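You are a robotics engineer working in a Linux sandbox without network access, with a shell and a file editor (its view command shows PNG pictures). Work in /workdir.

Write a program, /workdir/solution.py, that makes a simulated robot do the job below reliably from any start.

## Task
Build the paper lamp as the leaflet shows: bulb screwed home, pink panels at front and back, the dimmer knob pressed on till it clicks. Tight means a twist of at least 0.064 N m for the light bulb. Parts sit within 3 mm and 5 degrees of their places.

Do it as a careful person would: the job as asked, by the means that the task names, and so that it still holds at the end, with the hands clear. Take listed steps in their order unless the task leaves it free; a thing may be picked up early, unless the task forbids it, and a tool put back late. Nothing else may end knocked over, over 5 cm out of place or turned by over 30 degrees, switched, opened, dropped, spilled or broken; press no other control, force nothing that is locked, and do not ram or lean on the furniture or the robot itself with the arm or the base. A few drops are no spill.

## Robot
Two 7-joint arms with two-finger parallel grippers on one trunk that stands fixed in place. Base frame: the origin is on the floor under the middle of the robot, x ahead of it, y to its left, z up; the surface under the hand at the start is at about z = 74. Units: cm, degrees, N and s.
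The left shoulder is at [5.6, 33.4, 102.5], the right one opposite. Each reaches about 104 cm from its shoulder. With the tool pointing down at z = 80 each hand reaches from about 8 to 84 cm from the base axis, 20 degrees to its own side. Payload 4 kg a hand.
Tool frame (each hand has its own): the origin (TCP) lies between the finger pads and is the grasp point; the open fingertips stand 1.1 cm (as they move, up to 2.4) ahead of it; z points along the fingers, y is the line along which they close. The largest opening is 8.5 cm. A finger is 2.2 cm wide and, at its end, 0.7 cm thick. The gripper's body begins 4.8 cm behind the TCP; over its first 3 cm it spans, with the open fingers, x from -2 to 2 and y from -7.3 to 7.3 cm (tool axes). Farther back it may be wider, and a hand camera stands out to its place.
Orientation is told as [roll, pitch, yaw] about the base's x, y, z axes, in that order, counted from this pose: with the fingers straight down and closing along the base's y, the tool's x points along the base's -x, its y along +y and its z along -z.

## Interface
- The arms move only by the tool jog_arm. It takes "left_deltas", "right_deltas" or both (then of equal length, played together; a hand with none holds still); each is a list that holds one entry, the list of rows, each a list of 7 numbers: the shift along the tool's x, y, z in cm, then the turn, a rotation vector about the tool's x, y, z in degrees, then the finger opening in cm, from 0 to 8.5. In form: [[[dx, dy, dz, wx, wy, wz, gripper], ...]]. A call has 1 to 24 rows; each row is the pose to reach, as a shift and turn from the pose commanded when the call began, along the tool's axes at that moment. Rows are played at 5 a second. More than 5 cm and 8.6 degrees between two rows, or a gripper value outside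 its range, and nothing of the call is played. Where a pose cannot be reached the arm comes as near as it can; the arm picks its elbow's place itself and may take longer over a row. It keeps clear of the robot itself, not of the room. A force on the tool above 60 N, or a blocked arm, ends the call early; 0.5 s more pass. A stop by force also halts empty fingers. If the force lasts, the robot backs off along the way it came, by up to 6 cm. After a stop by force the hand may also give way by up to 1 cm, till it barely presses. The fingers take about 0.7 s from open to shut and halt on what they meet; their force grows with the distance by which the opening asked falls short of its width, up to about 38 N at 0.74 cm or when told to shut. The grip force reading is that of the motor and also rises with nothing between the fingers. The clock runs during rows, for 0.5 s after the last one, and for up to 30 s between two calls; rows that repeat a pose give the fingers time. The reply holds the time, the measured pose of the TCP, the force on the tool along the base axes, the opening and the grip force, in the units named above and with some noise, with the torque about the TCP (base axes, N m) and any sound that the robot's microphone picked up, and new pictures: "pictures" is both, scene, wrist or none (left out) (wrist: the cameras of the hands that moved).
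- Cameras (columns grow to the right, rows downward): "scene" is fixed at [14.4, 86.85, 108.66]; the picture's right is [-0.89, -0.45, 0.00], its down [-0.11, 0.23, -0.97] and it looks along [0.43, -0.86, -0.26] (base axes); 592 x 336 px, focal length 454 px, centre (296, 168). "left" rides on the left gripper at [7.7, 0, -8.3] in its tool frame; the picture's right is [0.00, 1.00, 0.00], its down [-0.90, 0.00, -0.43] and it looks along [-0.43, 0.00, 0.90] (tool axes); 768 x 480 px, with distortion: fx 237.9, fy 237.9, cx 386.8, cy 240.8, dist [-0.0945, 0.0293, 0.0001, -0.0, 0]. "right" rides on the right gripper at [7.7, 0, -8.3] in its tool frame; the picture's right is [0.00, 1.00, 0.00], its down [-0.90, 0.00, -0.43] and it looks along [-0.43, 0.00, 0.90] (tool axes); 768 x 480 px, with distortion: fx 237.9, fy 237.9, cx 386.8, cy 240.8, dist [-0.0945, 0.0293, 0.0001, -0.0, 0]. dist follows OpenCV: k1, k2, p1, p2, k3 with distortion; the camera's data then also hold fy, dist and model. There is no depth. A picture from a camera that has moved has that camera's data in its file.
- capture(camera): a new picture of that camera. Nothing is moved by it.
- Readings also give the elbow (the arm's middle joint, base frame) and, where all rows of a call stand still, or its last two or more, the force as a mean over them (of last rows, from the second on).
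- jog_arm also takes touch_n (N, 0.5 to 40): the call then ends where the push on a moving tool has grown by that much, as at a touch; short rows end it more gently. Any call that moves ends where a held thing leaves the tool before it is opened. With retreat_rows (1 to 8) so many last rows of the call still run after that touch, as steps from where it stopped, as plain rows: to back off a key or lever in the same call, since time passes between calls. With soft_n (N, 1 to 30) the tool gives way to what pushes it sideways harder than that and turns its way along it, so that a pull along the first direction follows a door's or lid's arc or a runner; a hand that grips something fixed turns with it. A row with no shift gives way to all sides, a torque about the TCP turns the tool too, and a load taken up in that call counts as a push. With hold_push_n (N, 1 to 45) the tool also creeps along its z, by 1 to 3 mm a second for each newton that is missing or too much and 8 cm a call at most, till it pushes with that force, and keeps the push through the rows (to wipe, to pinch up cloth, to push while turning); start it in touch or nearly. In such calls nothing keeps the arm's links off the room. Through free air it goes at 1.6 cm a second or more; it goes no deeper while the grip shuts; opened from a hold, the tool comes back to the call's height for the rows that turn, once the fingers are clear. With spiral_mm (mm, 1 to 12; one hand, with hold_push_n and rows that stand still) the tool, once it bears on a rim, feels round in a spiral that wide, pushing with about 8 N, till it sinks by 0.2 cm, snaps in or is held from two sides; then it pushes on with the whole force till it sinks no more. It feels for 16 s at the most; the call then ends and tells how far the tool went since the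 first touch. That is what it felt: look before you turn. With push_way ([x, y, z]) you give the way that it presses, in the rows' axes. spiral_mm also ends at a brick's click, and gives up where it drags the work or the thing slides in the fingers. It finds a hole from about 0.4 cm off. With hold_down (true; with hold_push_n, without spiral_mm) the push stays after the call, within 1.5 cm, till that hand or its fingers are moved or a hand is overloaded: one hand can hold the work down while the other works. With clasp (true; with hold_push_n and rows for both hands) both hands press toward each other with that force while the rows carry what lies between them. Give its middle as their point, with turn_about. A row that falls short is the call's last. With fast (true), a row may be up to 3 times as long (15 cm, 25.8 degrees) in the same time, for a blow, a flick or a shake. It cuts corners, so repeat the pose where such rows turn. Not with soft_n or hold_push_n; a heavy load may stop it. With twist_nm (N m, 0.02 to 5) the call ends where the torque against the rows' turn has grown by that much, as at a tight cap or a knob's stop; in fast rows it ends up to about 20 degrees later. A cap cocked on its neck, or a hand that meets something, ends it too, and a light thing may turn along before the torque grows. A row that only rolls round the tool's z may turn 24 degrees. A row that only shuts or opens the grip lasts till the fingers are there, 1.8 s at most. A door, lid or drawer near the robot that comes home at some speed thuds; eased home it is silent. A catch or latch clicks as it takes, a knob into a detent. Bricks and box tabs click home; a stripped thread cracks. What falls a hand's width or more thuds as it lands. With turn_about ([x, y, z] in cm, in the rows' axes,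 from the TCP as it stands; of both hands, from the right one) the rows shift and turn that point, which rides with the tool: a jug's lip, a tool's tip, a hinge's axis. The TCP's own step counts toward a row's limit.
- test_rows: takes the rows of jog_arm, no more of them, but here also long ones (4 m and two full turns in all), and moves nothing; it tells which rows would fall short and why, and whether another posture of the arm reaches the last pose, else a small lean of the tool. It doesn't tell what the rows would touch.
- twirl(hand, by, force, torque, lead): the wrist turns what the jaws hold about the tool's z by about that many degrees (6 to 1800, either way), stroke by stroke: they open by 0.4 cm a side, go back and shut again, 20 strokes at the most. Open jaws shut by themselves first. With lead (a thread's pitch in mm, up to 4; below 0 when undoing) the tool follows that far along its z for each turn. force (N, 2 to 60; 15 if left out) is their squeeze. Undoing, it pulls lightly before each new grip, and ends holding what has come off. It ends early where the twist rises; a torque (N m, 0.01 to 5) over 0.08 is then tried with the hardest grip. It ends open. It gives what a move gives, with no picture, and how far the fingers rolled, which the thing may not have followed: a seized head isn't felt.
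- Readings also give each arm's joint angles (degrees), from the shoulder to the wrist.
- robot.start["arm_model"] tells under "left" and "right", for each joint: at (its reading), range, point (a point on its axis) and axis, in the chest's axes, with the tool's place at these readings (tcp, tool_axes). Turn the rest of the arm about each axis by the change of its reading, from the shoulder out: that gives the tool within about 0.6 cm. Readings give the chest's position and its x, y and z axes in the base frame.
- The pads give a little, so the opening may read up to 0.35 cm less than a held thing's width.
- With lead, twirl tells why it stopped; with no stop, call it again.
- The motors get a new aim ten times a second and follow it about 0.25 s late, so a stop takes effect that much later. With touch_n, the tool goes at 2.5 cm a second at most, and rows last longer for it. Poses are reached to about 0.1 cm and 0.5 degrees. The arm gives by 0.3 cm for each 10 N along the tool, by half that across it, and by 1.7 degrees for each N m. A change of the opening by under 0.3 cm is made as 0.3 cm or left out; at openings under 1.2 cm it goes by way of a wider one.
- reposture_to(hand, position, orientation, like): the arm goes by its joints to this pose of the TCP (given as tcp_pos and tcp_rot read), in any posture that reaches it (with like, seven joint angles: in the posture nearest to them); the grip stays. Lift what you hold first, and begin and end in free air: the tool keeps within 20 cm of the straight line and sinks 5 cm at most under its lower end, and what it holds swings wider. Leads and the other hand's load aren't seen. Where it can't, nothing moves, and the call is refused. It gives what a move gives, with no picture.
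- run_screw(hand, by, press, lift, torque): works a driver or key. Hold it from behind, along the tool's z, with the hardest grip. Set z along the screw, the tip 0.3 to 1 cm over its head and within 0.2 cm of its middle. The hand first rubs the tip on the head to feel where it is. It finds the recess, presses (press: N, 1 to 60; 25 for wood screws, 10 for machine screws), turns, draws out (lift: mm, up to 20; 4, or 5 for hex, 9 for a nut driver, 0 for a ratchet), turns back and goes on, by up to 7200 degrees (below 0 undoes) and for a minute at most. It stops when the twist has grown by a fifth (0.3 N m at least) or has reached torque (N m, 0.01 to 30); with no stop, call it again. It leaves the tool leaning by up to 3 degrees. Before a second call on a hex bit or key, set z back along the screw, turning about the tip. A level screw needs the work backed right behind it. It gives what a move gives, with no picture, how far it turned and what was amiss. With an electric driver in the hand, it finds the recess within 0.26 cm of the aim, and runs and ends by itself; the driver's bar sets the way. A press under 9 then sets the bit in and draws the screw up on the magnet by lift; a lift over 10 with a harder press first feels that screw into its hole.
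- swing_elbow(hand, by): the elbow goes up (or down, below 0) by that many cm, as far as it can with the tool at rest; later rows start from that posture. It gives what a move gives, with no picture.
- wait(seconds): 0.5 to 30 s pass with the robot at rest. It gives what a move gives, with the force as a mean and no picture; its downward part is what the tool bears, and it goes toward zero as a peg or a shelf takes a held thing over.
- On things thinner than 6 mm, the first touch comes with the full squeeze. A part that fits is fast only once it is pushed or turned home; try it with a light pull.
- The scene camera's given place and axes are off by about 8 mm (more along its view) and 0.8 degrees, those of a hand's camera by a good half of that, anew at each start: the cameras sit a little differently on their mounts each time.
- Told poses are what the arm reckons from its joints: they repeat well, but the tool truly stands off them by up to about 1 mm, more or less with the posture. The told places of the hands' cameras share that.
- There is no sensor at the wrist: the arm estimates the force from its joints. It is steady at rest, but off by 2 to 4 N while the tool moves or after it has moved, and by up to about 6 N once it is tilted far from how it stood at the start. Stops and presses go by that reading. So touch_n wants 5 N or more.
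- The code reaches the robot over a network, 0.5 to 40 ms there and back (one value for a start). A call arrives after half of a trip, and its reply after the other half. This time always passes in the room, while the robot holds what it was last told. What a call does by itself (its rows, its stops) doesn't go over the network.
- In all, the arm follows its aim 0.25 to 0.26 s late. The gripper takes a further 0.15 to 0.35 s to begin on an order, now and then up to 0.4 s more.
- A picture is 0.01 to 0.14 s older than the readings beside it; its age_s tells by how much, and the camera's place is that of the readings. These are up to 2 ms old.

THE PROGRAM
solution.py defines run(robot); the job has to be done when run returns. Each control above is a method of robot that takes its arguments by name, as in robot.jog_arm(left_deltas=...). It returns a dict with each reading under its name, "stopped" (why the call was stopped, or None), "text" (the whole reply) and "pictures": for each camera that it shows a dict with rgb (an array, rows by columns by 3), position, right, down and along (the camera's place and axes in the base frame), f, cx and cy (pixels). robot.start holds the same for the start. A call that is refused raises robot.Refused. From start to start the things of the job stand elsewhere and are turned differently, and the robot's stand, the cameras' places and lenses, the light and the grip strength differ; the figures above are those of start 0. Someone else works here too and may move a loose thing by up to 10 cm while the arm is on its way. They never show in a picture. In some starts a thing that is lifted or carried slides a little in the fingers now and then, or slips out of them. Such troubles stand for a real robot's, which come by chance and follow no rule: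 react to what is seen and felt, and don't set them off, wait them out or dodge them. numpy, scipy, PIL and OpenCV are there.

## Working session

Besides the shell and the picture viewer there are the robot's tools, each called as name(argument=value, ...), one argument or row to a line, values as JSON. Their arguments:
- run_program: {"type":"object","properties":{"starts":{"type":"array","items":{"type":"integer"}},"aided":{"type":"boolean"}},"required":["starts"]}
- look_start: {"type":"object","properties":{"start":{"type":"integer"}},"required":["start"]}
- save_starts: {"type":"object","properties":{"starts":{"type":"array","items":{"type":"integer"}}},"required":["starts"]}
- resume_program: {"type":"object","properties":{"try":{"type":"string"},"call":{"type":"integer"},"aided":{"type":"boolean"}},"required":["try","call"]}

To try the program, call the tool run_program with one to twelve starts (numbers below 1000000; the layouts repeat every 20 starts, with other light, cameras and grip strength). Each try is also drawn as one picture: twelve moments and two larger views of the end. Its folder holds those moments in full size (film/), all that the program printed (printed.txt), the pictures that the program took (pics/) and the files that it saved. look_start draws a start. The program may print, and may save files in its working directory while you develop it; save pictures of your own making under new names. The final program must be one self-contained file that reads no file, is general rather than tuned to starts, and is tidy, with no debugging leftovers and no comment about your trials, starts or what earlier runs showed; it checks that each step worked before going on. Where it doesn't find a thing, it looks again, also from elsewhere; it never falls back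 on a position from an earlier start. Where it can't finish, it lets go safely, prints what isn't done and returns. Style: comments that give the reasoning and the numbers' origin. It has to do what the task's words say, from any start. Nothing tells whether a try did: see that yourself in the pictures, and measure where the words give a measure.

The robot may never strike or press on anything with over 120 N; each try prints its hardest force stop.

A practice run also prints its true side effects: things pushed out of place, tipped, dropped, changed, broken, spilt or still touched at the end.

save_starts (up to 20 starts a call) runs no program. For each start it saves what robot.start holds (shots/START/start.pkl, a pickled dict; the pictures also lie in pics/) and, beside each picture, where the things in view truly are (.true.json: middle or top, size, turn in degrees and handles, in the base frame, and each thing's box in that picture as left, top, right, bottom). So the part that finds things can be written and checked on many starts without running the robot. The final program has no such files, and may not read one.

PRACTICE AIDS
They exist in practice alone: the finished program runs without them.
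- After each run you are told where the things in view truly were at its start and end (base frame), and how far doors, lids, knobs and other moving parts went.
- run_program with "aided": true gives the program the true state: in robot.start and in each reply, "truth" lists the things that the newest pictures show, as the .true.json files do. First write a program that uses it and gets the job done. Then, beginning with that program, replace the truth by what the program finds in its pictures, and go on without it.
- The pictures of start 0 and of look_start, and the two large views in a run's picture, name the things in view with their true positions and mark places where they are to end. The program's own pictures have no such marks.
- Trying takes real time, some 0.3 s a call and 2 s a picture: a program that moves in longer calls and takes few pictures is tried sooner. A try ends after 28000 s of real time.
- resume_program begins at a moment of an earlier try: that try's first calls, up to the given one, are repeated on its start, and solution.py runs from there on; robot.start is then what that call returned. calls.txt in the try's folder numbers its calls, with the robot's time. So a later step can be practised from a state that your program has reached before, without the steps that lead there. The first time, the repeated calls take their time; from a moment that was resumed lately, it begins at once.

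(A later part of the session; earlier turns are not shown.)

```bash
cd /workdir && cat src/d_find.py src/e_hand.py
```

```text
# -------------------------------------------------------------------------------- finding

CELL = 0.4                                  # the maps' grid: the knob is six cells wide
WORK_AREA = ((20, 86), (-58, 58))           # what the arms reach of the table
ON_TABLE = (1.0, 1.0, 0.05, 0.1, 0.1, 6.0)  # how far a thing that rests flat may be off a guess
FOUND = 0.55    # the support that tells a thing from a look-alike; a clear view gives 0.8 to 1
GLIMPSED = 0.3  # the support that tells it is still where it was, even if half of it is in shade

# How each loose thing rests on the table: its pose there, the height at which it shows its
# footprint, the turns that make a difference, and its colour. The bulb lies on globe and cap.
RESTS = {PLINTH: (shift(z=PLINTH_THICK), PLINTH_THICK, range(0, 360, 6), "dark"),
         LEAFLET: (turn(y=27), 0.0, range(-40, 41, 4), "white"),
         HOLDER: (shift(z=HOLDER_THICK), HOLDER_THICK, range(0, 360, 5), "light"),
         RACK: (shift(z=RACK_THICK), RACK_THICK, range(0, 180, 6), "light"),
         FRAME: (shift(), FRAME_THICK, range(0, 90, 6), "dark"),
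         LID: (shift(z=LID_LIP), 1.0, range(0, 90, 8), "light"),
         BULB: (shift(z=GLOBE) @ turn(y=78), GLOBE, range(0, 360, 15), "white"),
         KNOB: (shift(), 1.2, range(1), "brass")}
# All the colours that each thing shows.
COLOURS = {**{shape: {rest[3]} for shape, rest in RESTS.items()},
           POST: {"dark"}, LID: {"light", "dark"}, PANEL: {"light", "white", "pink"},
           LEAFLET: {"dark", "light", "white", "brass"}}


def evidence(views, colour, height, things):
    """A map of the plane at a height: 1 where it shows the colour, -1 where it is bare.

    A cell is bare if any view sees the table through it; a tall thing in front can hide the
    colour from some views, but one that sees it is enough."""
    xs, ys = (np.arange(*span, CELL) for span in WORK_AREA)
    points = np.stack(np.meshgrid(xs, ys, [height]), -1)[:, :, 0]
    coloured, bare = np.zeros((2, *points.shape[:2]), np.float32)
    for view in views:
        pixels = view.pixels(carry(inv(view.pose), points))
        seen = view.shows(points.reshape(-1, 3), things).reshape(bare.shape)
        bare = np.maximum(bare, seen * sample(view.looks["table"], pixels))
        coloured = np.maximum(coloured, seen * sample(view.looks[colour], pixels))
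    return coloured * (1 - bare) - bare


def guesses(shape, views, table, things, count=6):
    """The places on the table at which the shape's footprint, with a bare ring around it,
    matches the views best."""
    rest, height, angles, colour = RESTS[shape]
    seen = evidence(views, colour, table + height, things)
    half = int((norm(carry(rest, shape.corners)[:, :2], axis=1).max() + 2) / CELL)
    steps = np.arange(-half, half + 1) * CELL
    floor = np.stack(np.meshgrid(steps, steps, [-1.0]), -1).reshape(-1, 3)
    inside = shape.blocks(carry(inv(rest), 1e4 * UP), carry(inv(rest), floor))
    inside = inside.reshape(len(steps), -1).astype(np.float32)
    ring = cv2.dilate(inside, np.ones((7, 7))) - inside
    kernel = inside / inside.sum() - 0.7 * ring / ring.sum()
    kernels = (cv2.warpAffine(kernel, cv2.getRotationMatrix2D((half, half), -angle, 1), kernel.shape)
               for angle in angles)
    scores = np.array([cv2.filter2D(seen, -1, turned, borderType=cv2.BORDER_REPLICATE)
                       for turned in kernels])
    for _ in range(count):
        index, row, column = np.unravel_index(scores.argmax(), scores.shape)
        if scores[index, row, column] < 0.45:       # a clear view scores 1.7
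            return
        place = shift(WORK_AREA[0][0] + column * CELL, WORK_AREA[1][0] + row * CELL, table)
        yield place @ turn(z=angles[index]), scores[index, row, column]
        alike = np.abs((np.array(angles) - angles[index] + 180) % 360 - 180) < 40
        scores[alike, max(0, row - 6):row + 7, max(0, column - 6):column + 7] = 0


def best_views(views, thing, things):
    """The two views that show most of the thing's edges, and from near; the better one last."""
    def worth(view):
        return len(view.expects(thing, things)[0]) / norm(view.pose[:3, 3] - thing.pose[:3, 3])
    return sorted(views, key=worth)[-2:]


def confirm(thing, views, things, spread=ON_TABLE):
    """Tells whether the views show a thing about where it is taken to be, and refines that."""
    before, views = thing.pose, best_views(views, thing, things)
    if min(fit([view], thing, things, spread, shift(*before[:3, 3])) for view in views) < FOUND:
        thing.pose = before
        return False
    return True


def pinkness(panel, views, things):
    """The share of pink in what the views show of a panel's paper."""
    paper = carry(panel.pose, list(itertools.product((-3, -1, 1, 3), (0,), np.arange(3, 12.6))))
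    others = [thing for thing in things if thing is not panel]
    pink = count = 0
    for view in views:
        if abs(unit(view.pose[:3, 3] - paper[0]) @ panel.pose[:3, 1]) > 0.2:    # not edge on
            share, seen = view.share("pink", paper, others)
            pink, count = pink + share * seen, count + seen
    return pink / max(count, 5)


def locate(thing, views, table, things, spread=ON_TABLE):
    """Searches the table for a thing and moves it to the best fit. Tells whether that is good
    enough; if not, the thing stays where it was."""
    others = [t for t in things if thing not in (t, t.carrier)]
    # What stands on the plinth hides some of its footprint and edges.
    clear = 0.6 if thing.shape is PLINTH and len(others) < len(things) - 1 else 1.0
    panels = [t for t in things if t.carrier is thing and thing.shape is RACK]
    rest, before = RESTS[thing.shape][0], (thing.carrier, thing.local)
    thing.carrier, best = None, (0.0, None)
    for place, score in guesses(thing.shape, views, table, others):
        thing.pose = place @ rest
        # One view at a time, since the two arms can disagree by a pixel or two.
        for view in best_views(views, thing, things):
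            support = fit([view], thing, things, spread, pivot=thing.pose @ inv(rest))
            merit = (support * min(score / clear / 1.2, 1)
                     * ramp(view.in_sight(thing, things) / clear, 0.2, 0.55))
            if panels:      # the kit's box has the rack's colour, but nothing pink in it
                merit *= ramp(max(pinkness(panel, views, things) for panel in panels), 0, 0.3)
            best = max(best, (merit, thing.pose), key=lambda entry: entry[0])
    # White patches of the leaflet can pass for three quarters of a bulb.
    found = best[0] >= (0.78 if thing.shape is BULB else FOUND)
    thing.carrier, thing.local = (None, best[1]) if found else before
    return found


def fullness(shape, views, grid, things):
    """How much the views agree that the shape fills each of the points, from -1 to 1. Colour that
    a known thing behind could account for says little; the wrong colour in one view rules it out."""
    colours, votes, voters = COLOURS[shape], np.zeros(len(grid)), np.ones(len(grid))
    alike = [thing for thing in things if COLOURS[thing.shape] & colours]
    alive = np.arange(len(grid))
    for view in views:
        seen = alive[view.shows(grid[alive], things)]
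        eye = view.pose[:3, 3]
        column, row = view.pixels(carry(inv(view.pose), grid[seen])).round().astype(int).T
        # Widened by two pixels, which the views can disagree by.
        like = cv2.dilate(np.max([view.looks[colour] for colour in colours], 0), np.ones((4, 4)))
        green = cv2.erode((view.looks["table"] > 0.5).astype(np.uint8), np.ones((9, 9)))
        table = cv2.fillConvexPoly(0 * green, cv2.convexHull(cv2.findNonZero(green)), 1)
        unexplained = view.shows(eye + 3 * (grid[seen] - eye), alike)
        votes[seen] += np.where(like[row, column] < 0.3, -4,
                                table[row, column] * np.where(unexplained, 1, 0.2))
        voters[seen] += 1
        alive = alive[votes[alive] > -5]
    value = np.clip(votes / voters, -1, 1)
    for thing in things:
        value[alive[thing.shape.gap(carry(inv(thing.pose), grid[alive])) < 0]] = -1
    return value


def filled_poses(shape, views, spot, table, things):
    """Poses of a fallen shape near a spot, the likeliest first. They are drawn at random and
    bettered until the shape's edges lie in space that looks filled."""
    rng, cell = np.random.default_rng(), 0.5
    size, corner = (112, 112, 38), np.r_[spot[:2] - 56 * cell, table]
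    grid = corner + cell * np.indices(size).reshape(3, -1).T
    value = fullness(shape, views, grid, things)
    edges = np.vstack([solid.points for solid in shape.solids[:len(shape.outlined) or None]])
    edges = 0.95 * (rng.permutation(edges)[:80] - shape.middle)

    def score(places, turns):
        points = places[:, None] + edges @ turns.as_matrix().transpose(0, 2, 1)
        return map_coordinates(value.reshape(size), np.moveaxis(points - corner, -1, 0) / cell,
                               order=1, mode="grid-constant", cval=-1).mean(1)

    weights = np.maximum(value, 1e-3) ** 3
    places = rng.choice(grid, 20000, p=weights / weights.sum())
    # Posts and panels land any way up, the other parts nearly as they rest on the table.
    rest, tumble = (RESTS[shape][0], 0.1) if shape in RESTS else (np.eye(4), 2.0)
    turns = (Rotation.from_rotvec(rng.uniform(0, 2 * np.pi, (len(places), 1)) * UP)
             * Rotation.from_rotvec(rng.normal(0, tumble, places.shape))
             * Rotation.from_matrix(rest[:3, :3]))
    scores = score(places, turns)
    for count, step in zip(np.geomspace(2000, 60, 70).astype(int), np.geomspace(1.5, 0.1, 70)):
        kept = np.argsort(-scores)[:count]
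        places, turns, scores = places[kept], turns[kept], scores[kept]
        new_places = places + rng.normal(0, step, (count, 3))
        new_turns = Rotation.from_rotvec(rng.normal(0, step / shape.radius, (count, 3))) * turns
        new_scores = score(new_places, new_turns)
        better = new_scores > scores
        places[better], scores[better] = new_places[better], new_scores[better]
        turns = Rotation.from_quat(np.where(better[:, None], new_turns.as_quat(), turns.as_quat()))
    for index in np.argsort(-scores)[::6]:
        pose = shift(*places[index]) @ turn(*turns[index].as_rotvec(degrees=True))
        if shape not in RESTS and pose[2, 2] < 0:       # their two ends are alike
            pose = pose @ turn(x=180)
        yield pose @ shift(*-shape.middle)


def poses_in_slot(slot):
    """How a part may stand that has dropped onto its slot: in it, maybe slid along it, or on its
    rim, where a panel leans on its neighbour by about 25 degrees."""
    return [slot @ shift(slide, 0, height) @ turn(x=tilt)
            for height, tilt in ((0, 0), (RACK_DEPTH, 0), (RACK_DEPTH, 25), (RACK_DEPTH, -25))
            for slide in (0, -0.8, 0.8)]


def locate_among(poses, thing, views, things, least=FOUND):
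    """Tells whether the views together show a thing, which may stand or lean anyhow, near one
    of the poses. If they do not, it stays where it was taken to be."""
    before = thing.carrier, thing.local
    thing.pass_to(None)
    found = fit_from(poses, views, thing, things, (0.7, 0.7, 0.7, 8, 8, 8)) >= least
    if not found:
        thing.carrier, thing.local = before
    return found
# --------------------------------------------------------------------------------- moving

ROW_CM, ROW_DEGREES = 4.5, 8.3      # just inside what jog_arm allows between two rows
MOST_TILT = 64      # with the hand any flatter, its wrist and forearm come near the table
SHOULDER = np.array([6.1, 33.6, 102.5])     # these sizes are from the robot's arm model
UPPER_ARM, FOREARM = 42.0, 31.5
ARM = UPPER_ARM + FOREARM - 1.2     # the elbow is never quite straight


def to_swing(pose, near):
    """A tool pose as position, swing of the fingers from straight down, and twist about them.
    The twist follows the last joint, so it is counted on through whole turns, from `near`."""
    up = -pose[:3, 2]
    swing = unit(np.cross(UP, up)) * np.degrees(np.arccos(np.clip(up[2], -1, 1)))
    twist = heading(turn(*-swing) @ pose @ turn(y=180))
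    return np.r_[pose[:3, 3], swing[:2], near + (twist - near + 180) % 360 - 180]


def from_swing(six):
    return shift(*six[:3]) @ turn(*six[3:5]) @ turn(z=six[5]) @ turn(y=180)


def between(start, goal, step):
    """Poses from one swing form to another, at most `step` cm and a row's turn apart."""
    count = int(max(norm((goal - start)[:3]) / step, norm((goal - start)[3:]) / ROW_DEGREES)) + 1
    while True:
        poses = [from_swing(six) for six in np.linspace(start, goal, count + 1)]
        if all(angle_between(a, b) <= ROW_DEGREES for a, b in zip(poses, poses[1:])):
            return poses[1:]
        count += 1


class Hand:
    """One arm with its gripper and camera."""

    def __init__(self, bench, name):
        self.bench, self.name = bench, name
        self.side = 1 if name == "left" else -1
        self.shoulder = SHOULDER * (1, self.side, 1)
        self.home = tool_pose((46, 38 * self.side, 104), yaw=120 * self.side)
        self.asked, self.held, self.view = 8.5, None, None
        told, camera = bench.state["pictures"][name], np.eye(4)
        camera[:3] = np.transpose([told[key] for key in ("right", "down", "along", "position")])
        self.mount = to_pose(to_six(inv(self.pose) @ camera))

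    def reading(self, key):
        return self.bench.state[f"{self.name}_{key}"]

    @property
    def pose(self):
        return tool_pose(self.reading("tcp_pos"), *self.reading("tcp_rot"))

    @property
    def swing(self):
        bend, roll = self.reading("joint angles")[5:]
        return self.swing_at(self.pose, roll if bend > 0 else None)

    @property
    def other(self):
        return next(hand for hand in self.bench.hands if hand is not self)

    @property
    def load(self):
        return self.held and (self.held, self.held.local)

    def body(self, pose=None):
        shape = hand_shape(min(self.reading("opening"), 8.5))
        return Thing("hand", shape, self.pose if pose is None else pose)

    def look(self):
        """A new view. After a move the arm still creeps by up to 0.1 cm, so it rests first."""
        self.bench.do("wait", seconds=0.5)
        picture = self.bench.robot.capture(camera=self.name)["pictures"][self.name]
        self.view = View(picture, self.pose, self.mount, [hand.body() for hand in self.bench.hands])
        return self.view

    def imagine(self, pose, bodies):
        """A view from another pose, good for telling what it would show."""
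        view = copy.copy(self.view)
        view.pose, view.hands = pose @ self.mount, bodies
        return view

    def aiming(self, target, azimuth, tilt, distance, twist):
        """The tool's pose that has the camera `distance` from a target, on the side of `azimuth`
        and `tilt` from overhead. The target then shows well clear of the fingers."""
        out = turn(z=azimuth)[:3, 0]
        pose = from_swing(np.r_[0, 0, 0, tilt * np.cross(UP, out)[:2], twist])
        pose[:3, 3] = target - distance * pose[:3, 2] - pose[:3, :3] @ self.mount[:3, 3]
        return pose

    def stretch(self, pose):
        return norm(carry(pose, (0, 0, -WRIST)) - self.shoulder)

    def forearm(self, pose):
        """Elbow and wrist for a tool pose. The arm keeps its elbow up and some 30 degrees out."""
        wrist, length = carry(pose, (0, 0, -WRIST)), self.stretch(pose)
        line = (wrist - self.shoulder) / length
        along = min((UPPER_ARM ** 2 - FOREARM ** 2 + length ** 2) / (2 * length), UPPER_ARM)
        out = turn(*-30 * self.side * line)[:3, :3] @ unit(UP - line * line[2])
        return self.shoulder + along * line + np.sqrt(UPPER_ARM ** 2 - along ** 2) * out, wrist

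    def wrist_angles(self, pose):
        """The last two joints' angles at a tool pose; their ranges are 117 and 175 either way."""
        elbow, wrist = self.forearm(pose)
        x, y, z = unit(wrist - elbow) @ pose[:3, :3]
        return np.degrees([np.arccos(z), np.arctan2(-self.side * y, x)])

    def swing_at(self, pose, roll=None):
        """A pose in swing form. With the last joint at zero the twist is about 150 degrees."""
        roll = self.wrist_angles(pose)[1] if roll is None else roll
        return to_swing(pose, self.side * (150 - roll))

    def strain(self, pose):
        """How awkward a pose is for the arm: 0 is easy, 3 is near its limits. These are the
        joints' ranges, the straight wrist, the trunk, the other arm's side, and a wrist so near
        and high that the upper arm passes the vertical, which spins the shoulder round."""
        bend, roll = np.abs(self.wrist_angles(pose))
        tilt, stretch, wrist = 180 - lean(pose), self.stretch(pose), carry(pose, (0, 0, -WRIST))
        overhead = norm(wrist - self.shoulder - UPPER_ARM * UP) - FOREARM
        if (tilt > MOST_TILT or roll > 160 or not 22 < bend < 114 or stretch > ARM - 0.7
                or overhead < 1.5):
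            return np.inf
        excess = ((roll - 110) / 30, (bend - 95) / 10, (40 - bend) / 12, (stretch - 64) / 5,
                  (42 - stretch) / 5, (28 - wrist[0]) / 4, (5 - self.side * wrist[1]) / 12,
                  (8 - overhead) / 4)
        return tilt / 40 + roll / 300 + np.maximum(excess, 0).sum()

    def balls(self, poses, opening=None, load=None):
        """The hand and forearm at each of the poses, as the middles and radii of balls. A load
        (thing, its pose in the tool's frame) counts as part of the hand."""
        balls = hand_balls(self.reading("opening") if opening is None else opening)
        if load:
            points = np.vstack([solid.points for solid in load[0].shape.solids])
            points = carry(load[1], points[::len(points) // 120 + 1])
            balls = np.vstack([balls, np.c_[points, np.zeros(len(points))]])
        middles = [np.vstack([carry(pose, balls[:, :3]), np.linspace(*self.forearm(pose), 5)])
                   for pose in poses]
        return np.array(middles), np.r_[balls[:, 3], np.full(5, 5.5)]

    def gaps(self, poses, opening=None, leave_out=(), load=None):
        """How near the hand, at any of the poses, comes to the table and to each thing."""
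        middles, radii = self.balls(poses, opening, load)
        things = [t for t in self.bench.things if t not in (*leave_out, load and load[0])]
        return np.array([(middles[..., 2] - radii).min() - self.bench.table] + [
            (thing.shape.gap(carry(inv(thing.pose), middles)) - radii).min() for thing in things])

    def gap_to_other(self, poses, other_pose=None):
        mine, my_radii = self.balls(poses, load=self.load)
        theirs, radii = self.other.balls([self.other.pose if other_pose is None else other_pose],
                                         load=self.other.load)
        distances = cdist(mine.reshape(-1, 3), theirs[0]) - radii
        return (distances.min(1) - np.tile(my_radii, len(poses))).min()

    def rows(self, poses):
        """The poses as rows of a call, their rotation vectors kept free of jumps."""
        back, rows, last = inv(self.pose), [], np.zeros(3)
        for pose in poses:
            six = to_six(back @ pose)
            last = min((six[3:], six[3:] - 360 * unit(six[3:])), key=lambda way: norm(way - last))
            rows.append([*map(float, six[:3]), *map(float, last), float(self.asked)])
        return {f"{self.name}_deltas": [rows]}

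    def reaches(self, path):
        """Asks the robot whether the arm can follow the path from where it is."""
        if max(map(self.stretch, path)) > ARM + 0.5:
            return False
        picks = np.unique(np.linspace(0, len(path) - 1, 24).round().astype(int))
        try:
            answer = self.bench.robot.test_rows(**self.rows([path[i] for i in picks]))
        except self.bench.robot.Refused:
            return False
        return not any("fall short" in key for key in answer)

    def follow(self, path, **stops):
        """Plays the path and tells whether it ran to its end."""
        for first in range(0, len(path), 20):
            # Each call goes on from the pose commanded last, which the measured one can miss
            # by a millimetre; so its rows are taken relative to the path itself.
            amiss = self.pose @ inv(path[first - 1]) if first else np.eye(4)
            rows = self.rows([amiss @ pose for pose in path[first:first + 20]])
            stopped = self.bench.do("jog_arm", **rows, **stops)["stopped"]
            if self.held and not self.held.kind.is_gripped(self.reading("opening")):
                name = self.held.name
                self.let_loose()
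                raise Setback(f"the {name} slipped out of the fingers")
            if stopped:
                return False
        return True

    def line(self, goal, step=ROW_CM, **stops):
        start = self.swing
        return self.follow(between(start, to_swing(goal, start[5]), step), **stops)

    def lower(self, depth, step, touch):
        """Goes straight down in rows of `step` cm, and tells whether it met nothing. The arm
        stops 0.25 s late, so shorter rows make a softer touch."""
        return depth < 0.05 or self.line(raised(self.pose, -depth), step, touch_n=touch)

    def settle(self, goal, within=0.05, point=(0, 0, 0)):
        """Goes to a pose and corrects what the joints' friction leaves, as seen at `point`."""
        for _ in range(6):
            self.line(goal)
            if norm(carry(self.pose, point) - carry(goal, point)) < within:
                break

    def grip(self, opening):
        self.asked = opening
        self.follow([self.pose])

    def let_loose(self):
        self.held.pass_to(None)
        self.held = None

    def route(self, start, goal, opening=None, load=None, mind_other=False):
        """The shortest clear way between two tool poses that goes up, across and down, maybe
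        backing out first, or by a bend. It is kept as low as may be, for the arm's reach."""
        goal = self.swing_at(goal)
        aside = np.r_[unit(np.cross(goal[:3] - start[:3], UP)), 0, 0, 0]
        ways = []
        for back, height in itertools.product((0, 7), min(start[2], goal[2]) + np.arange(0, 36, 2)):
            out = start - np.r_[back * from_swing(start)[:3, 2], 0, 0, 0]
            rise, drop = out.copy(), goal.copy()
            rise[2], drop[2] = max(out[2], height), max(goal[2], height)
            for share, bend in ((0, 0), *itertools.product((0.15, 0.85), (-14, -7, 7, 14))):
                corners = [start, out, rise, rise + share * (drop - rise) + bend * aside, drop, goal]
                legs = [(a, b) for a, b in zip(corners, corners[1:]) if norm(b - a) > 0.01]
                ways.append((sum(norm((b - a)[:3]) for a, b in legs) + 5 * bool(bend) + back, legs))
        # A way need not be roomier than its own ends are.
        ends = [from_swing(start), from_swing(goal)]
        needed = np.minimum(1.5, self.gaps(ends, opening, load=load) - 0.2)
        apart = self.room_for_other()

        @functools.cache
        def is_clear(a, b):
            poses = between(np.array(a), np.array(b), 1.5)
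            return (self.stretch(poses[-1]) <= ARM
                    and (self.gaps(poses, opening, load=load) >= needed).all()
                    and not (mind_other and self.gap_to_other(poses) < apart))

        for _, legs in sorted(ways, key=lambda way: way[0]):
            if all(is_clear(tuple(a), tuple(b)) for a, b in legs[-1:] + legs[:-1]):
                # A corner is held for a row, so that the lagging arm does not cut it.
                return [pose for a, b in legs for pose in (*between(a, b, ROW_CM), from_swing(b))]
        return None

    def room_for_other(self):
        """The gap to keep to the other arm: 3 cm, unless they are nearer than that already."""
        return min(3, self.gap_to_other([self.pose]) - 0.3)

    def travel(self, goal, push=True):
        """Goes to a pose by a clear way, and tells whether there was one. With `push` the other
        hand makes room; without, the way leads round it."""
        if not push and self.gap_to_other([goal]) < 3:
            return False
        path = self.route(self.swing, goal, load=self.load, mind_other=not push)
        if path is None:
            return False
        if path and not (self.has_room(path, push) and self.follow(path)):
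            return False
        if norm(self.pose[:3, 3] - goal[:3, 3]) > 0.25:
            self.line(goal)
        return True

    def has_room(self, path, push=True):
        """Whether the arm can follow the path; with `push`, if need be after the other hand has
        gone home."""
        if self.gap_to_other(path) > self.room_for_other() - 0.1 and self.reaches(path):
            return True
        return (push and not self.other.held and not self.other.is_home()
                and self.other.travel(self.other.home, push=False) and self.has_room(path, False))

    def is_home(self):
        return norm(self.pose[:3, 3] - self.home[:3, 3]) < 2

    def take_working_posture(self):
        """The arms start in all sorts of postures; this is the one that `forearm` describes."""
        height = max(self.pose[2, 3], 104)      # above the kit even after the 5 cm it may sink
        self.line(raised(self.pose, height - self.pose[2, 3]))
        self.bench.do("reposture_to", hand=self.name, position=[45, 26 * self.side, 104],
                      orientation=[0, 0, 0], like=[-35, 30, -65, 88, 28, 85, 145])

    def unwind(self):
        """Puts the arm back in its working posture if the shoulder has wound up toward its stop,
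        or the wrist has passed through straight and now bends the other way."""
        joints = self.reading("joint angles")
        if abs(joints[0]) > 110 or joints[1] < 0 or joints[5] < 0:
            for hand in (self.other, self):
                hand.travel(hand.home)
            with contextlib.suppress(self.bench.robot.Refused):
                self.take_working_posture()
```

```bash
cd /workdir && sed -n 1,380p src/f_job.py
```

```text
# ------------------------------------------------------------------------------- handling

APPROACH = 7.0      # a grasp is come at in a straight line from this far above
LIFT = 3.5          # takes a part out of its slot, the deepest of which is 2 cm
HOVER = 2.5         # the first look at a part over its seat is from this far above the entry
# Where to try next if a part does not go in, as poses in its seat's frame; the clearance is
# about 0.1 cm. The tenons guide a panel along its width, so each corner is only tried across.
PECKS = [shift(*radius * turn(z=first + angle)[:2, 0])
         for radius, first in ((0.11, 0), (0.15, 45), (0.24, 0), (0.3, 45))
         for angle in (0, 180, 90, 270)]
PANEL_PECKS = [shift(y=(a + b) / 2) @ turn(z=np.degrees((a - b) / (2 * PANEL_HALF))) for a, b in
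               sorted(itertools.product((0, 0.12, -0.12, 0.24, -0.24), repeat=2), key=norm)[1:17]]


class Kind:
    """How one kind of part is handled.

    width, opening, squeeze: what the gripper reads on it, opens to, and is asked to shut to.
    entry: how far above its seat it meets the mouth. turns: the ways round in which it fits.
    grasps: poses of the tool in the part's frame; makeshifts: more of them, less safe or less
    handy. play: how far it may be off in the fingers, along and about the tool's axes; flat pads
    leave it only the plane between them, but for the camera's error.
    """

    def __init__(self, shape, width, opening, squeeze, entry, turns, grasps, makeshifts=(),
                 play=(0.5, 0.07, 0.5, 0.5, 6, 0.2), pecks=PECKS):
        self.shape, self.width, self.opening, self.squeeze = shape, width, opening, squeeze
        self.entry, self.turns, self.play, self.pecks = entry, turns, play, pecks
        self.grasps = [(grasp, 0) for grasp in grasps] + [(grasp, 3) for grasp in makeshifts]

    def is_gripped(self, opening):
        return (self.width + self.squeeze) / 2 < opening < self.width + 0.35


def above(pose, distance):
    """A tool pose moved upward in the plane between its pads, so that a part slides out."""
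    closing = pose[:3, 1]
    return shift(*distance * unit(UP - closing * closing[2])) @ pose


def every(degrees):
    return [turn(z=angle) for angle in range(0, 360, degrees)]


def either_end(poses):
    """The poses in a post's frame, and the same counted from its other end."""
    return poses + [shift(z=POST_BODY) @ turn(x=180) @ pose for pose in poses]


def grasps_at(point, ahead, spin, pitches):
    """Grasps that have a point of the part on the tool's axis, `ahead` of the TCP."""
    return [spun @ tool_pose(point, pitch=pitch) @ shift(z=-ahead)
            for spun in every(spin) for pitch in pitches]


def tip_grasps(y, height, width, spin, pitches):
    """Grasps whose fingertips, 2.2 cm wide, reach down to a height and no farther."""
    return [grasp for pitch in pitches for grasp in grasps_at(
        (0, y, height + 1.1 * abs(np.sin(np.radians(pitch)))), fingertip(width), spin, [pitch])]


# The glass gets about 20 N, the rest the full grip. A lying bulb or a fallen post is taken at a
# slant, so that the hand is at a slant too, and not level, when the part is upright. In a tight
# spot the pads may take the globe high, or askew by as much as its neck tapers.
BULBS = Kind(BULB, 3.4, 4.8, 3.1, 0.9, every(30),
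             grasps_at((0, 0, 0), 1.25, 45, (0, 30, -30, -38, -48, 53, 63, 78, -78)),
             [turn(*skew * RESTS[BULB][0][2, :3]) @ grasp for skew in (0, -22, 22)
              for grasp in grasps_at((0, 0, 0), 1.7, 180, (63, 78, 90, -48, -63, -78, -90))],
             (0.4, 0.05, 0.4, 5, 8, 5))
KNOBS = Kind(KNOB, 2.55, 4.2, 0, 0.85, every(45), tip_grasps(0, 0.3, 2.55, 30, [0]))
POSTS = Kind(POST, 2.0, 3.3, 0, TENON, either_end(every(90)),
             grasps_at((0, 0, 13.3), 0, 90, (0, -12, -25, -38)),
             either_end(grasps_at((0, 0, 11.5), 2.4, 90, (-38, -45, -55, 45, 55))
                        + [grasp for z in (7.5, 10, 12.8)
                           for grasp in grasps_at((0, 0, z), 1.75, 90, (-90, 90))]))
PANELS = Kind(PANEL, 0.4, 2.8, 0, POST_BODY, every(180),
              grasps_at((0, 0, 12.6), 0, 180, (15, 0, -12, -25, -38)), pecks=PANEL_PECKS)
FRAMES = Kind(FRAME, 2.6, 4.6, 0, TENON, every(90),
              [grasp for y in (-5.3, 5.3) for grasp in tip_grasps(y, 0.2, 2.6, 90, (0, -10, -20))],
              play=(0.5, 0.05, 0.5, 2, 6, 0.5))
LIDS = Kind(LID, 2.16, 4.2, 0, LID_LIP, every(90), tip_grasps(0, 0.7, 2.2, 30, (0, -15, -30)),
            play=(0.3, 0.05, 0.3, 2, 6, 6))


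class Part(Thing):
    def __init__(self, name, kind, local=None, carrier=None):
        super().__init__(name, kind.shape, local, carrier)
        self.kind = kind


class Transfer:
    """Takes one part to a seat. That is given in the frame of `base`, or else is a place on the
    table."""

    def __init__(self, bench, part, seat, base=None):
        self.bench, self.part, self.kind = bench, part, part.kind
        self.place = Thing("seat", part.shape, seat, base)
        self.hand, self.grasp, self.origin = None, None, copy.copy(part)
        # A panel has to pass between the tenons before it meets the grooves.
        self.hover = self.kind.entry + HOVER + (TENON - 0.5 if self.kind is PANELS else 0)
        self.turns = self.kind.turns if base else [turn()]

    def over_seat(self, height, offset=shift()):
        """The tool's pose that has the held part this high over its seat."""
        return raised(self.place.pose @ offset, height) @ inv(self.part.local)

    def effort(self, hand, pose, rise):
        """What speaks against coming down to a pose from `rise` above: strain and crowding."""
        strain = max(hand.strain(pose), hand.strain(above(pose, rise)))
        if strain == np.inf:
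            return strain
        way = [above(pose, height) for height in np.linspace(0, rise, 5)]
        gaps = np.minimum(hand.gaps(way, self.kind.opening, [self.part]),
                          hand.gaps([pose], self.kind.width, [self.part]))
        return strain + 3 * np.maximum(0, 1.2 - gaps[1:]).sum() if gaps.min() > 0.05 else np.inf

    def options(self):
        """The hands, grasps and turns of the part that might do, the easiest first."""
        options = []
        for hand, (grasp, risk) in itertools.product(self.bench.hands, self.kind.grasps):
            taking = risk + self.effort(hand, self.part.pose @ grasp, APPROACH)
            for turned in self.turns if taking < np.inf else ():
                put = self.place.pose @ turned @ grasp
                # The other hand looks from its side, and sees best along the closing direction.
                setting = self.effort(hand, put, self.hover) + 1.5 * put[0, 1] ** 2
                if setting < np.inf:
                    options.append((taking + setting, hand, grasp, turned))
        return sorted(options, key=lambda option: option[0])

    def plan(self, limit=np.inf):
        """Chooses the easiest option whose whole way is clear and within the arm's reach, and
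        tells whether there is one with an effort under the limit."""
        for effort, hand, grasp, turned in self.options()[:40]:
            if effort > limit:
                break
            take, put = self.part.pose @ grasp, self.place.pose @ turned @ grasp
            there = hand.route(hand.swing, above(take, APPROACH), self.kind.opening)
            onward = hand.route(hand.swing_at(above(take, LIFT)), raised(put, self.hover),
                                self.kind.width, (self.part, inv(grasp)))
            if there is not None and onward is not None:
                if hand.has_room([*there, take, take, *onward, put, put]):
                    self.hand, self.grasp = hand, turned @ grasp
                    self.part.local = self.part.local @ inv(turned)
                    return True
        return False

    def look_at_part(self):
        """Measures the part again from near, since it may have been moved. Posts and panels show
        badly from above, so they are measured by what they stand in, if by anything."""
        part, things = self.part, self.bench.things
        seen = part.carrier if self.kind in (POSTS, PANELS) else part
        if seen:
            before = seen.pose
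            spread = (0.5, 0.5, 0.1, 4, 4, 0) if seen.carrier else ON_TABLE
            support = fit([self.hand.look()], seen, things, spread, shift(*before[:3, 3]))
            if support < GLIMPSED or norm((seen.pose - before)[:3, 3]) > 1.5:
                seen.pose = before
                raise Setback(f"the {seen.name} is not where it was")

    def pick(self):
        hand, part = self.hand, self.part
        hand.grip(self.kind.opening)
        if not hand.travel(above(part.pose @ self.grasp, APPROACH)):
            raise Setback(f"the hand did not get to the {part.name}")
        for high, low in ((APPROACH, APPROACH / 2), (APPROACH / 2, 0)):
            self.look_at_part()
            goal = part.pose @ self.grasp
            hand.line(above(goal, high))
            if not hand.line(above(goal, low), 0.5, touch_n=8):
                raise Setback(f"the hand met something over the {part.name}")
        hand.settle(goal, 0.1)
        hand.grip(self.kind.squeeze)
        if not self.kind.is_gripped(hand.reading("opening")):
            raise Setback(f"the fingers missed the {part.name}")
        self.origin = copy.copy(part)
        part.carrier, part.local, part.stands_true, hand.held = hand, inv(self.grasp), False, part
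        hand.line(above(hand.pose, LIFT), 0.7)

    def gauge(self):
        """Measures the lamp, and the part in the fingers, in the same pictures. The part may have
        turned between the pads or slid down, which a fit finds only from a start near it."""
        hand, part, held = self.hand, self.part, self.part.local
        views = self.bench.view_lamp(hand)
        if self.kind is BULBS:
            # The globe hides the neck from the hand's own camera, so that it takes two views
            # from the side to tell how the bulb leans.
            self.bench.watch(hand, part, [self.over_seat(0)], elsewhere=True)
            views += self.bench.view_lamp(hand)[1:]
        scene = views, part, self.bench.things, self.kind.play, hand.pose
        fit_from([hand.pose @ turn(y=angle) @ held
                  for angle in (0, 6, -6, 12, -12, 20, -20, 30, -30, 42, -42)], *scene)
        slid = [raised(part.pose, -length) for length in (0, 0.6, 1.2, 1.8, 2.4, -0.6)]
        if fit_from(slid, *scene) < GLIMPSED:
            part.local = held
        if self.kind is BULBS:      # it is round, so a turn about its axis is only the fit's noise
            part.local = part.local @ turn(z=-heading(inv(held) @ part.local))

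    def height(self):
        return self.part.pose[2, 3] - self.place.pose[2, 3]

    def come_over_seat(self):
        """Brings the part over its seat by a clear way, and the other hand to watch it."""
        hand, seated, name = self.hand, self.over_seat(0), self.part.name
        room = hand.gaps([seated], leave_out=[self.part]).min()
        if 180 - lean(seated) > MOST_TILT + 6 or room < -0.3:
            raise Setback(f"the {name} has slid too far in the fingers")
        if not hand.travel(self.over_seat(self.hover)):
            raise Setback(f"the hand did not get to the lamp with the {name}")
        self.bench.watch(hand, self.part, [seated])

    def insert(self):
        """Lowers the part to just over the mouth of its seat and then into it, measuring before
        each move. Where it lands on a rim instead, it is lifted and tried again, after the second
        time a little aside: sliding it over the rim would drag the lamp along."""
        hand, entry = self.hand, self.kind.entry
        self.come_over_seat()
        for count, offset in enumerate([shift()] * 3 + self.kind.pecks):
            if count % 4 == 3 and self.kind is not PANELS:      # a panel only shows face on
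                self.bench.watch(hand, self.part, [self.over_seat(0)], elsewhere=True)
            before = self.over_seat(0)
            self.gauge()
            change = to_six(inv(before) @ self.over_seat(0))
            if norm(change[:3]) > 1 or norm(change[3:]) > 8:
                self.come_over_seat()
            height = max(self.height(), entry + 0.5)
            hand.settle(self.over_seat(height, offset), point=self.part.local[:3, 3])
            if height > entry + 1:
                if hand.lower(height - entry - 0.5, 0.3, 6):
                    continue
            elif self.sink():
                return
            hand.line(raised(hand.pose, max(0.6, entry + 0.6 - self.height())), 1.0)
        raise Setback(f"the {self.part.name} does not go into its seat")

    def sink(self):
        """Lowers the part from just over the mouth, and tells whether it is in."""
        hand, entry = self.hand, self.kind.entry
        if self.kind is PANELS:
            # A corner that catches on a post turns the panel in the fingers, with little force.
            # So any touch is a miss, and the panel is looked at when 1 cm deep in its grooves.
            if not hand.lower(self.height() - entry + 1, 0.15, 6):
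                return False
            self.gauge()
            if self.height() > entry - 0.6 or lean(self.part.pose) > 2.5:
                return False
            hand.lower(self.height() - 1, 0.5, 6)
        # A part that only just meets the rim is guided in by its chamfer, under a second push.
        for touch in (6, 8):
            hand.lower(self.height() + 0.3, 0.15, touch)
            if self.height() < 0.3:
                return True
        # A panel that seems to stop just short of the bottom has slid down in the fingers.
        return self.kind is PANELS and self.height() < 1.5

    def release(self):
        self.hand.let_loose()
        self.hand.grip(self.kind.opening)
        self.hand.line(above(self.hand.pose, APPROACH), 1.5)

    def is_seated(self):
        """Whether the part, as last measured, is within the task's 3 mm and 5 degrees, with half
        that again for the measuring; it then counts as part of the lamp. The bulb may still
        lean, as it stands loose."""
        off = to_six(inv(self.place.pose) @ self.part.pose) / (2.5 if self.kind is BULBS else 1)
        if norm(off[:3]) > 0.45 or norm(off[3:]) > 5:
            return False
        self.part.carrier, self.part.local = self.place.carrier, self.place.local
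        self.part.stands_true = self.kind in (POSTS, FRAMES)
        return True

    def check(self):
        """Measures the part where it has come to rest, if in doubt from a second side too."""
        part, bench = self.part, self.bench
        for again in (False, True):
            part.carrier, part.local = self.place.carrier, self.place.local
            if again:
                bench.watch(self.hand, part, [], elsewhere=True)
            support = fit(bench.view_lamp(self.hand), part, bench.things, (0.3, 0.3, 0.4, 2, 2, 2))
            if support > GLIMPSED and self.is_seated():
                return
        raise Setback(f"the {part.name} does not sit right")

    def set_down(self, pose):
        """Lowers the held part to a pose until it touches, and lets go; on the rim of a slot it
        is tried a little aside. If there is no way to the pose, it goes down where it is."""
        hand = self.hand
        if hand.travel(raised(pose, LIFT) @ inv(self.part.local)):
            for offset in [shift(), *PECKS]:
                hand.line(raised(pose @ offset, LIFT) @ inv(self.part.local), 1.0)
                if hand.lower(LIFT + 0.3, 0.2, 5) or self.part.pose[2, 3] < pose[2, 3] + 1:
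                    break
        else:
            hand.lower(hand.pose[2, 3] - self.bench.table, 0.3, 5)
        self.release()

    def back_off(self):
        """Leaves the hand empty and clear; a part that it holds goes back where it was."""
        hand = self.hand
        if hand and hand.held:
            with contextlib.suppress(Setback):      # if it slips out now, it is looked for anyway
                hand.line(raised(hand.pose, 1.0))
                return self.set_down(self.origin.pose)
        if hand:
            hand.grip(self.kind.opening)
            hand.line(above(hand.pose, 4.0), 1.5)


# ------------------------------------------------------------------------------------ job

# Where the left hand looks from (x, y, pitch), the right one opposite; 104 cm clears the kit.
LOOKOUTS = ((40, 36, 0), (60, 28, -10), (42, 16, 0), (56, 44, -15), (60, 15, -20), (32, 26, 10))
# Views of the socket for calibration (toward the shoulder, up, tilt, twist). Twists and
# distances that differ tell the camera's place from the plinth's. The low one keeps the whole
# hand over the plinth, so it is safe before anything else is known.
CALIBRATION = ((7, 21, 22, 140), (7, 21, 22, 70), (6, 21, 35, 0), (0, 9, 8, 0))
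BULB_LOOSE, BULB_HOME = 5.55, 4.75      # the globe's middle over the plinth


class Bench:
    """The robot, and what is known of the things on the table."""

    def __init__(self, robot):
        self.robot, self.state, self.heard = robot, robot.start, ""
        self.table, self.things, self.views = TABLE_Z, [], []
        self.hands = [Hand(self, "left"), Hand(self, "right")]
        self.plinth = Thing("plinth", PLINTH)
        self.holder, self.rack = Thing("post holder", HOLDER), Thing("panel rack", RACK)
        self.posts = [Part("post", POSTS, shift(x), self.holder) for x in HOLDER_SLOTS]
        self.panels = [Part("panel", PANELS, shift(x, 0, -RACK_DEPTH) @ turn(z=90), self.rack)
                       for x in RACK_SLOTS]
        self.frame, self.lid = Part("top frame", FRAMES), Part("lid", LIDS)
        self.bulb, self.knob = Part("bulb", BULBS), Part("knob", KNOBS)

    def do(self, control, **arguments):
        self.state = getattr(self.robot, control)(**arguments)
        lines = self.state["text"].splitlines()
        self.heard += "".join(line for line in lines if line.startswith("heard"))
        return self.state

    def look_from(self, lookout):
        x, y, pitch = lookout
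        for hand in self.hands:
            if not hand.held and hand.travel(tool_pose((x, y * hand.side, 104), pitch=pitch), False):
                self.views = self.views[-5:] + [hand.look()]

    def search(self, thing, found):
        """Looks from one place after another until `found` says that the views show the thing."""
        for lookout in LOOKOUTS:
            if self.views and found():
                return
            self.look_from(lookout)
        if not found():
            raise Unfinished(f"the {thing.name} is nowhere to be seen")

    def find(self, thing, riders=(), spread=ON_TABLE):
        known = self.things + [t for t in (thing, *riders) if t not in self.things]
        self.search(thing, lambda: (thing is self.bulb and self.bulb_in_holder(known))
                    or locate(thing, self.views, self.table, known, spread))
        self.things = known

    def bulb_in_holder(self, things):
        before = self.bulb.carrier, self.bulb.local
        self.bulb.carrier, self.bulb.local = self.holder, shift(BULB_SLOT, 0, 2.95)
        views = best_views(self.views, self.bulb, things)
        globe = carry(self.bulb.pose, list(itertools.product((-0.7, 0.7), repeat=3)))
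        others = [thing for thing in things if thing is not self.bulb]
        if min(view.share("white", globe, others)[0] for view in views) > 0.6:
            if fit(views, self.bulb, things, (0.3, 0.3, 0.2, 3, 3, 0)) > FOUND:
                return True
        self.bulb.carrier, self.bulb.local = before
        return False

    def calibrate(self, hand):
        """Finds where the hand's camera truly sits, and tells whether the views agree on it."""
        socket = self.plinth.pose[:3, 3]
        back = unit((hand.shoulder - socket) * (1, 1, 0))
        views = []
        for aside, height, tilt, twist in CALIBRATION:
            hand.line(from_swing(np.r_[socket + aside * back + height * UP,
                                       tilt * np.cross(UP, back)[:2], twist * hand.side]))
```

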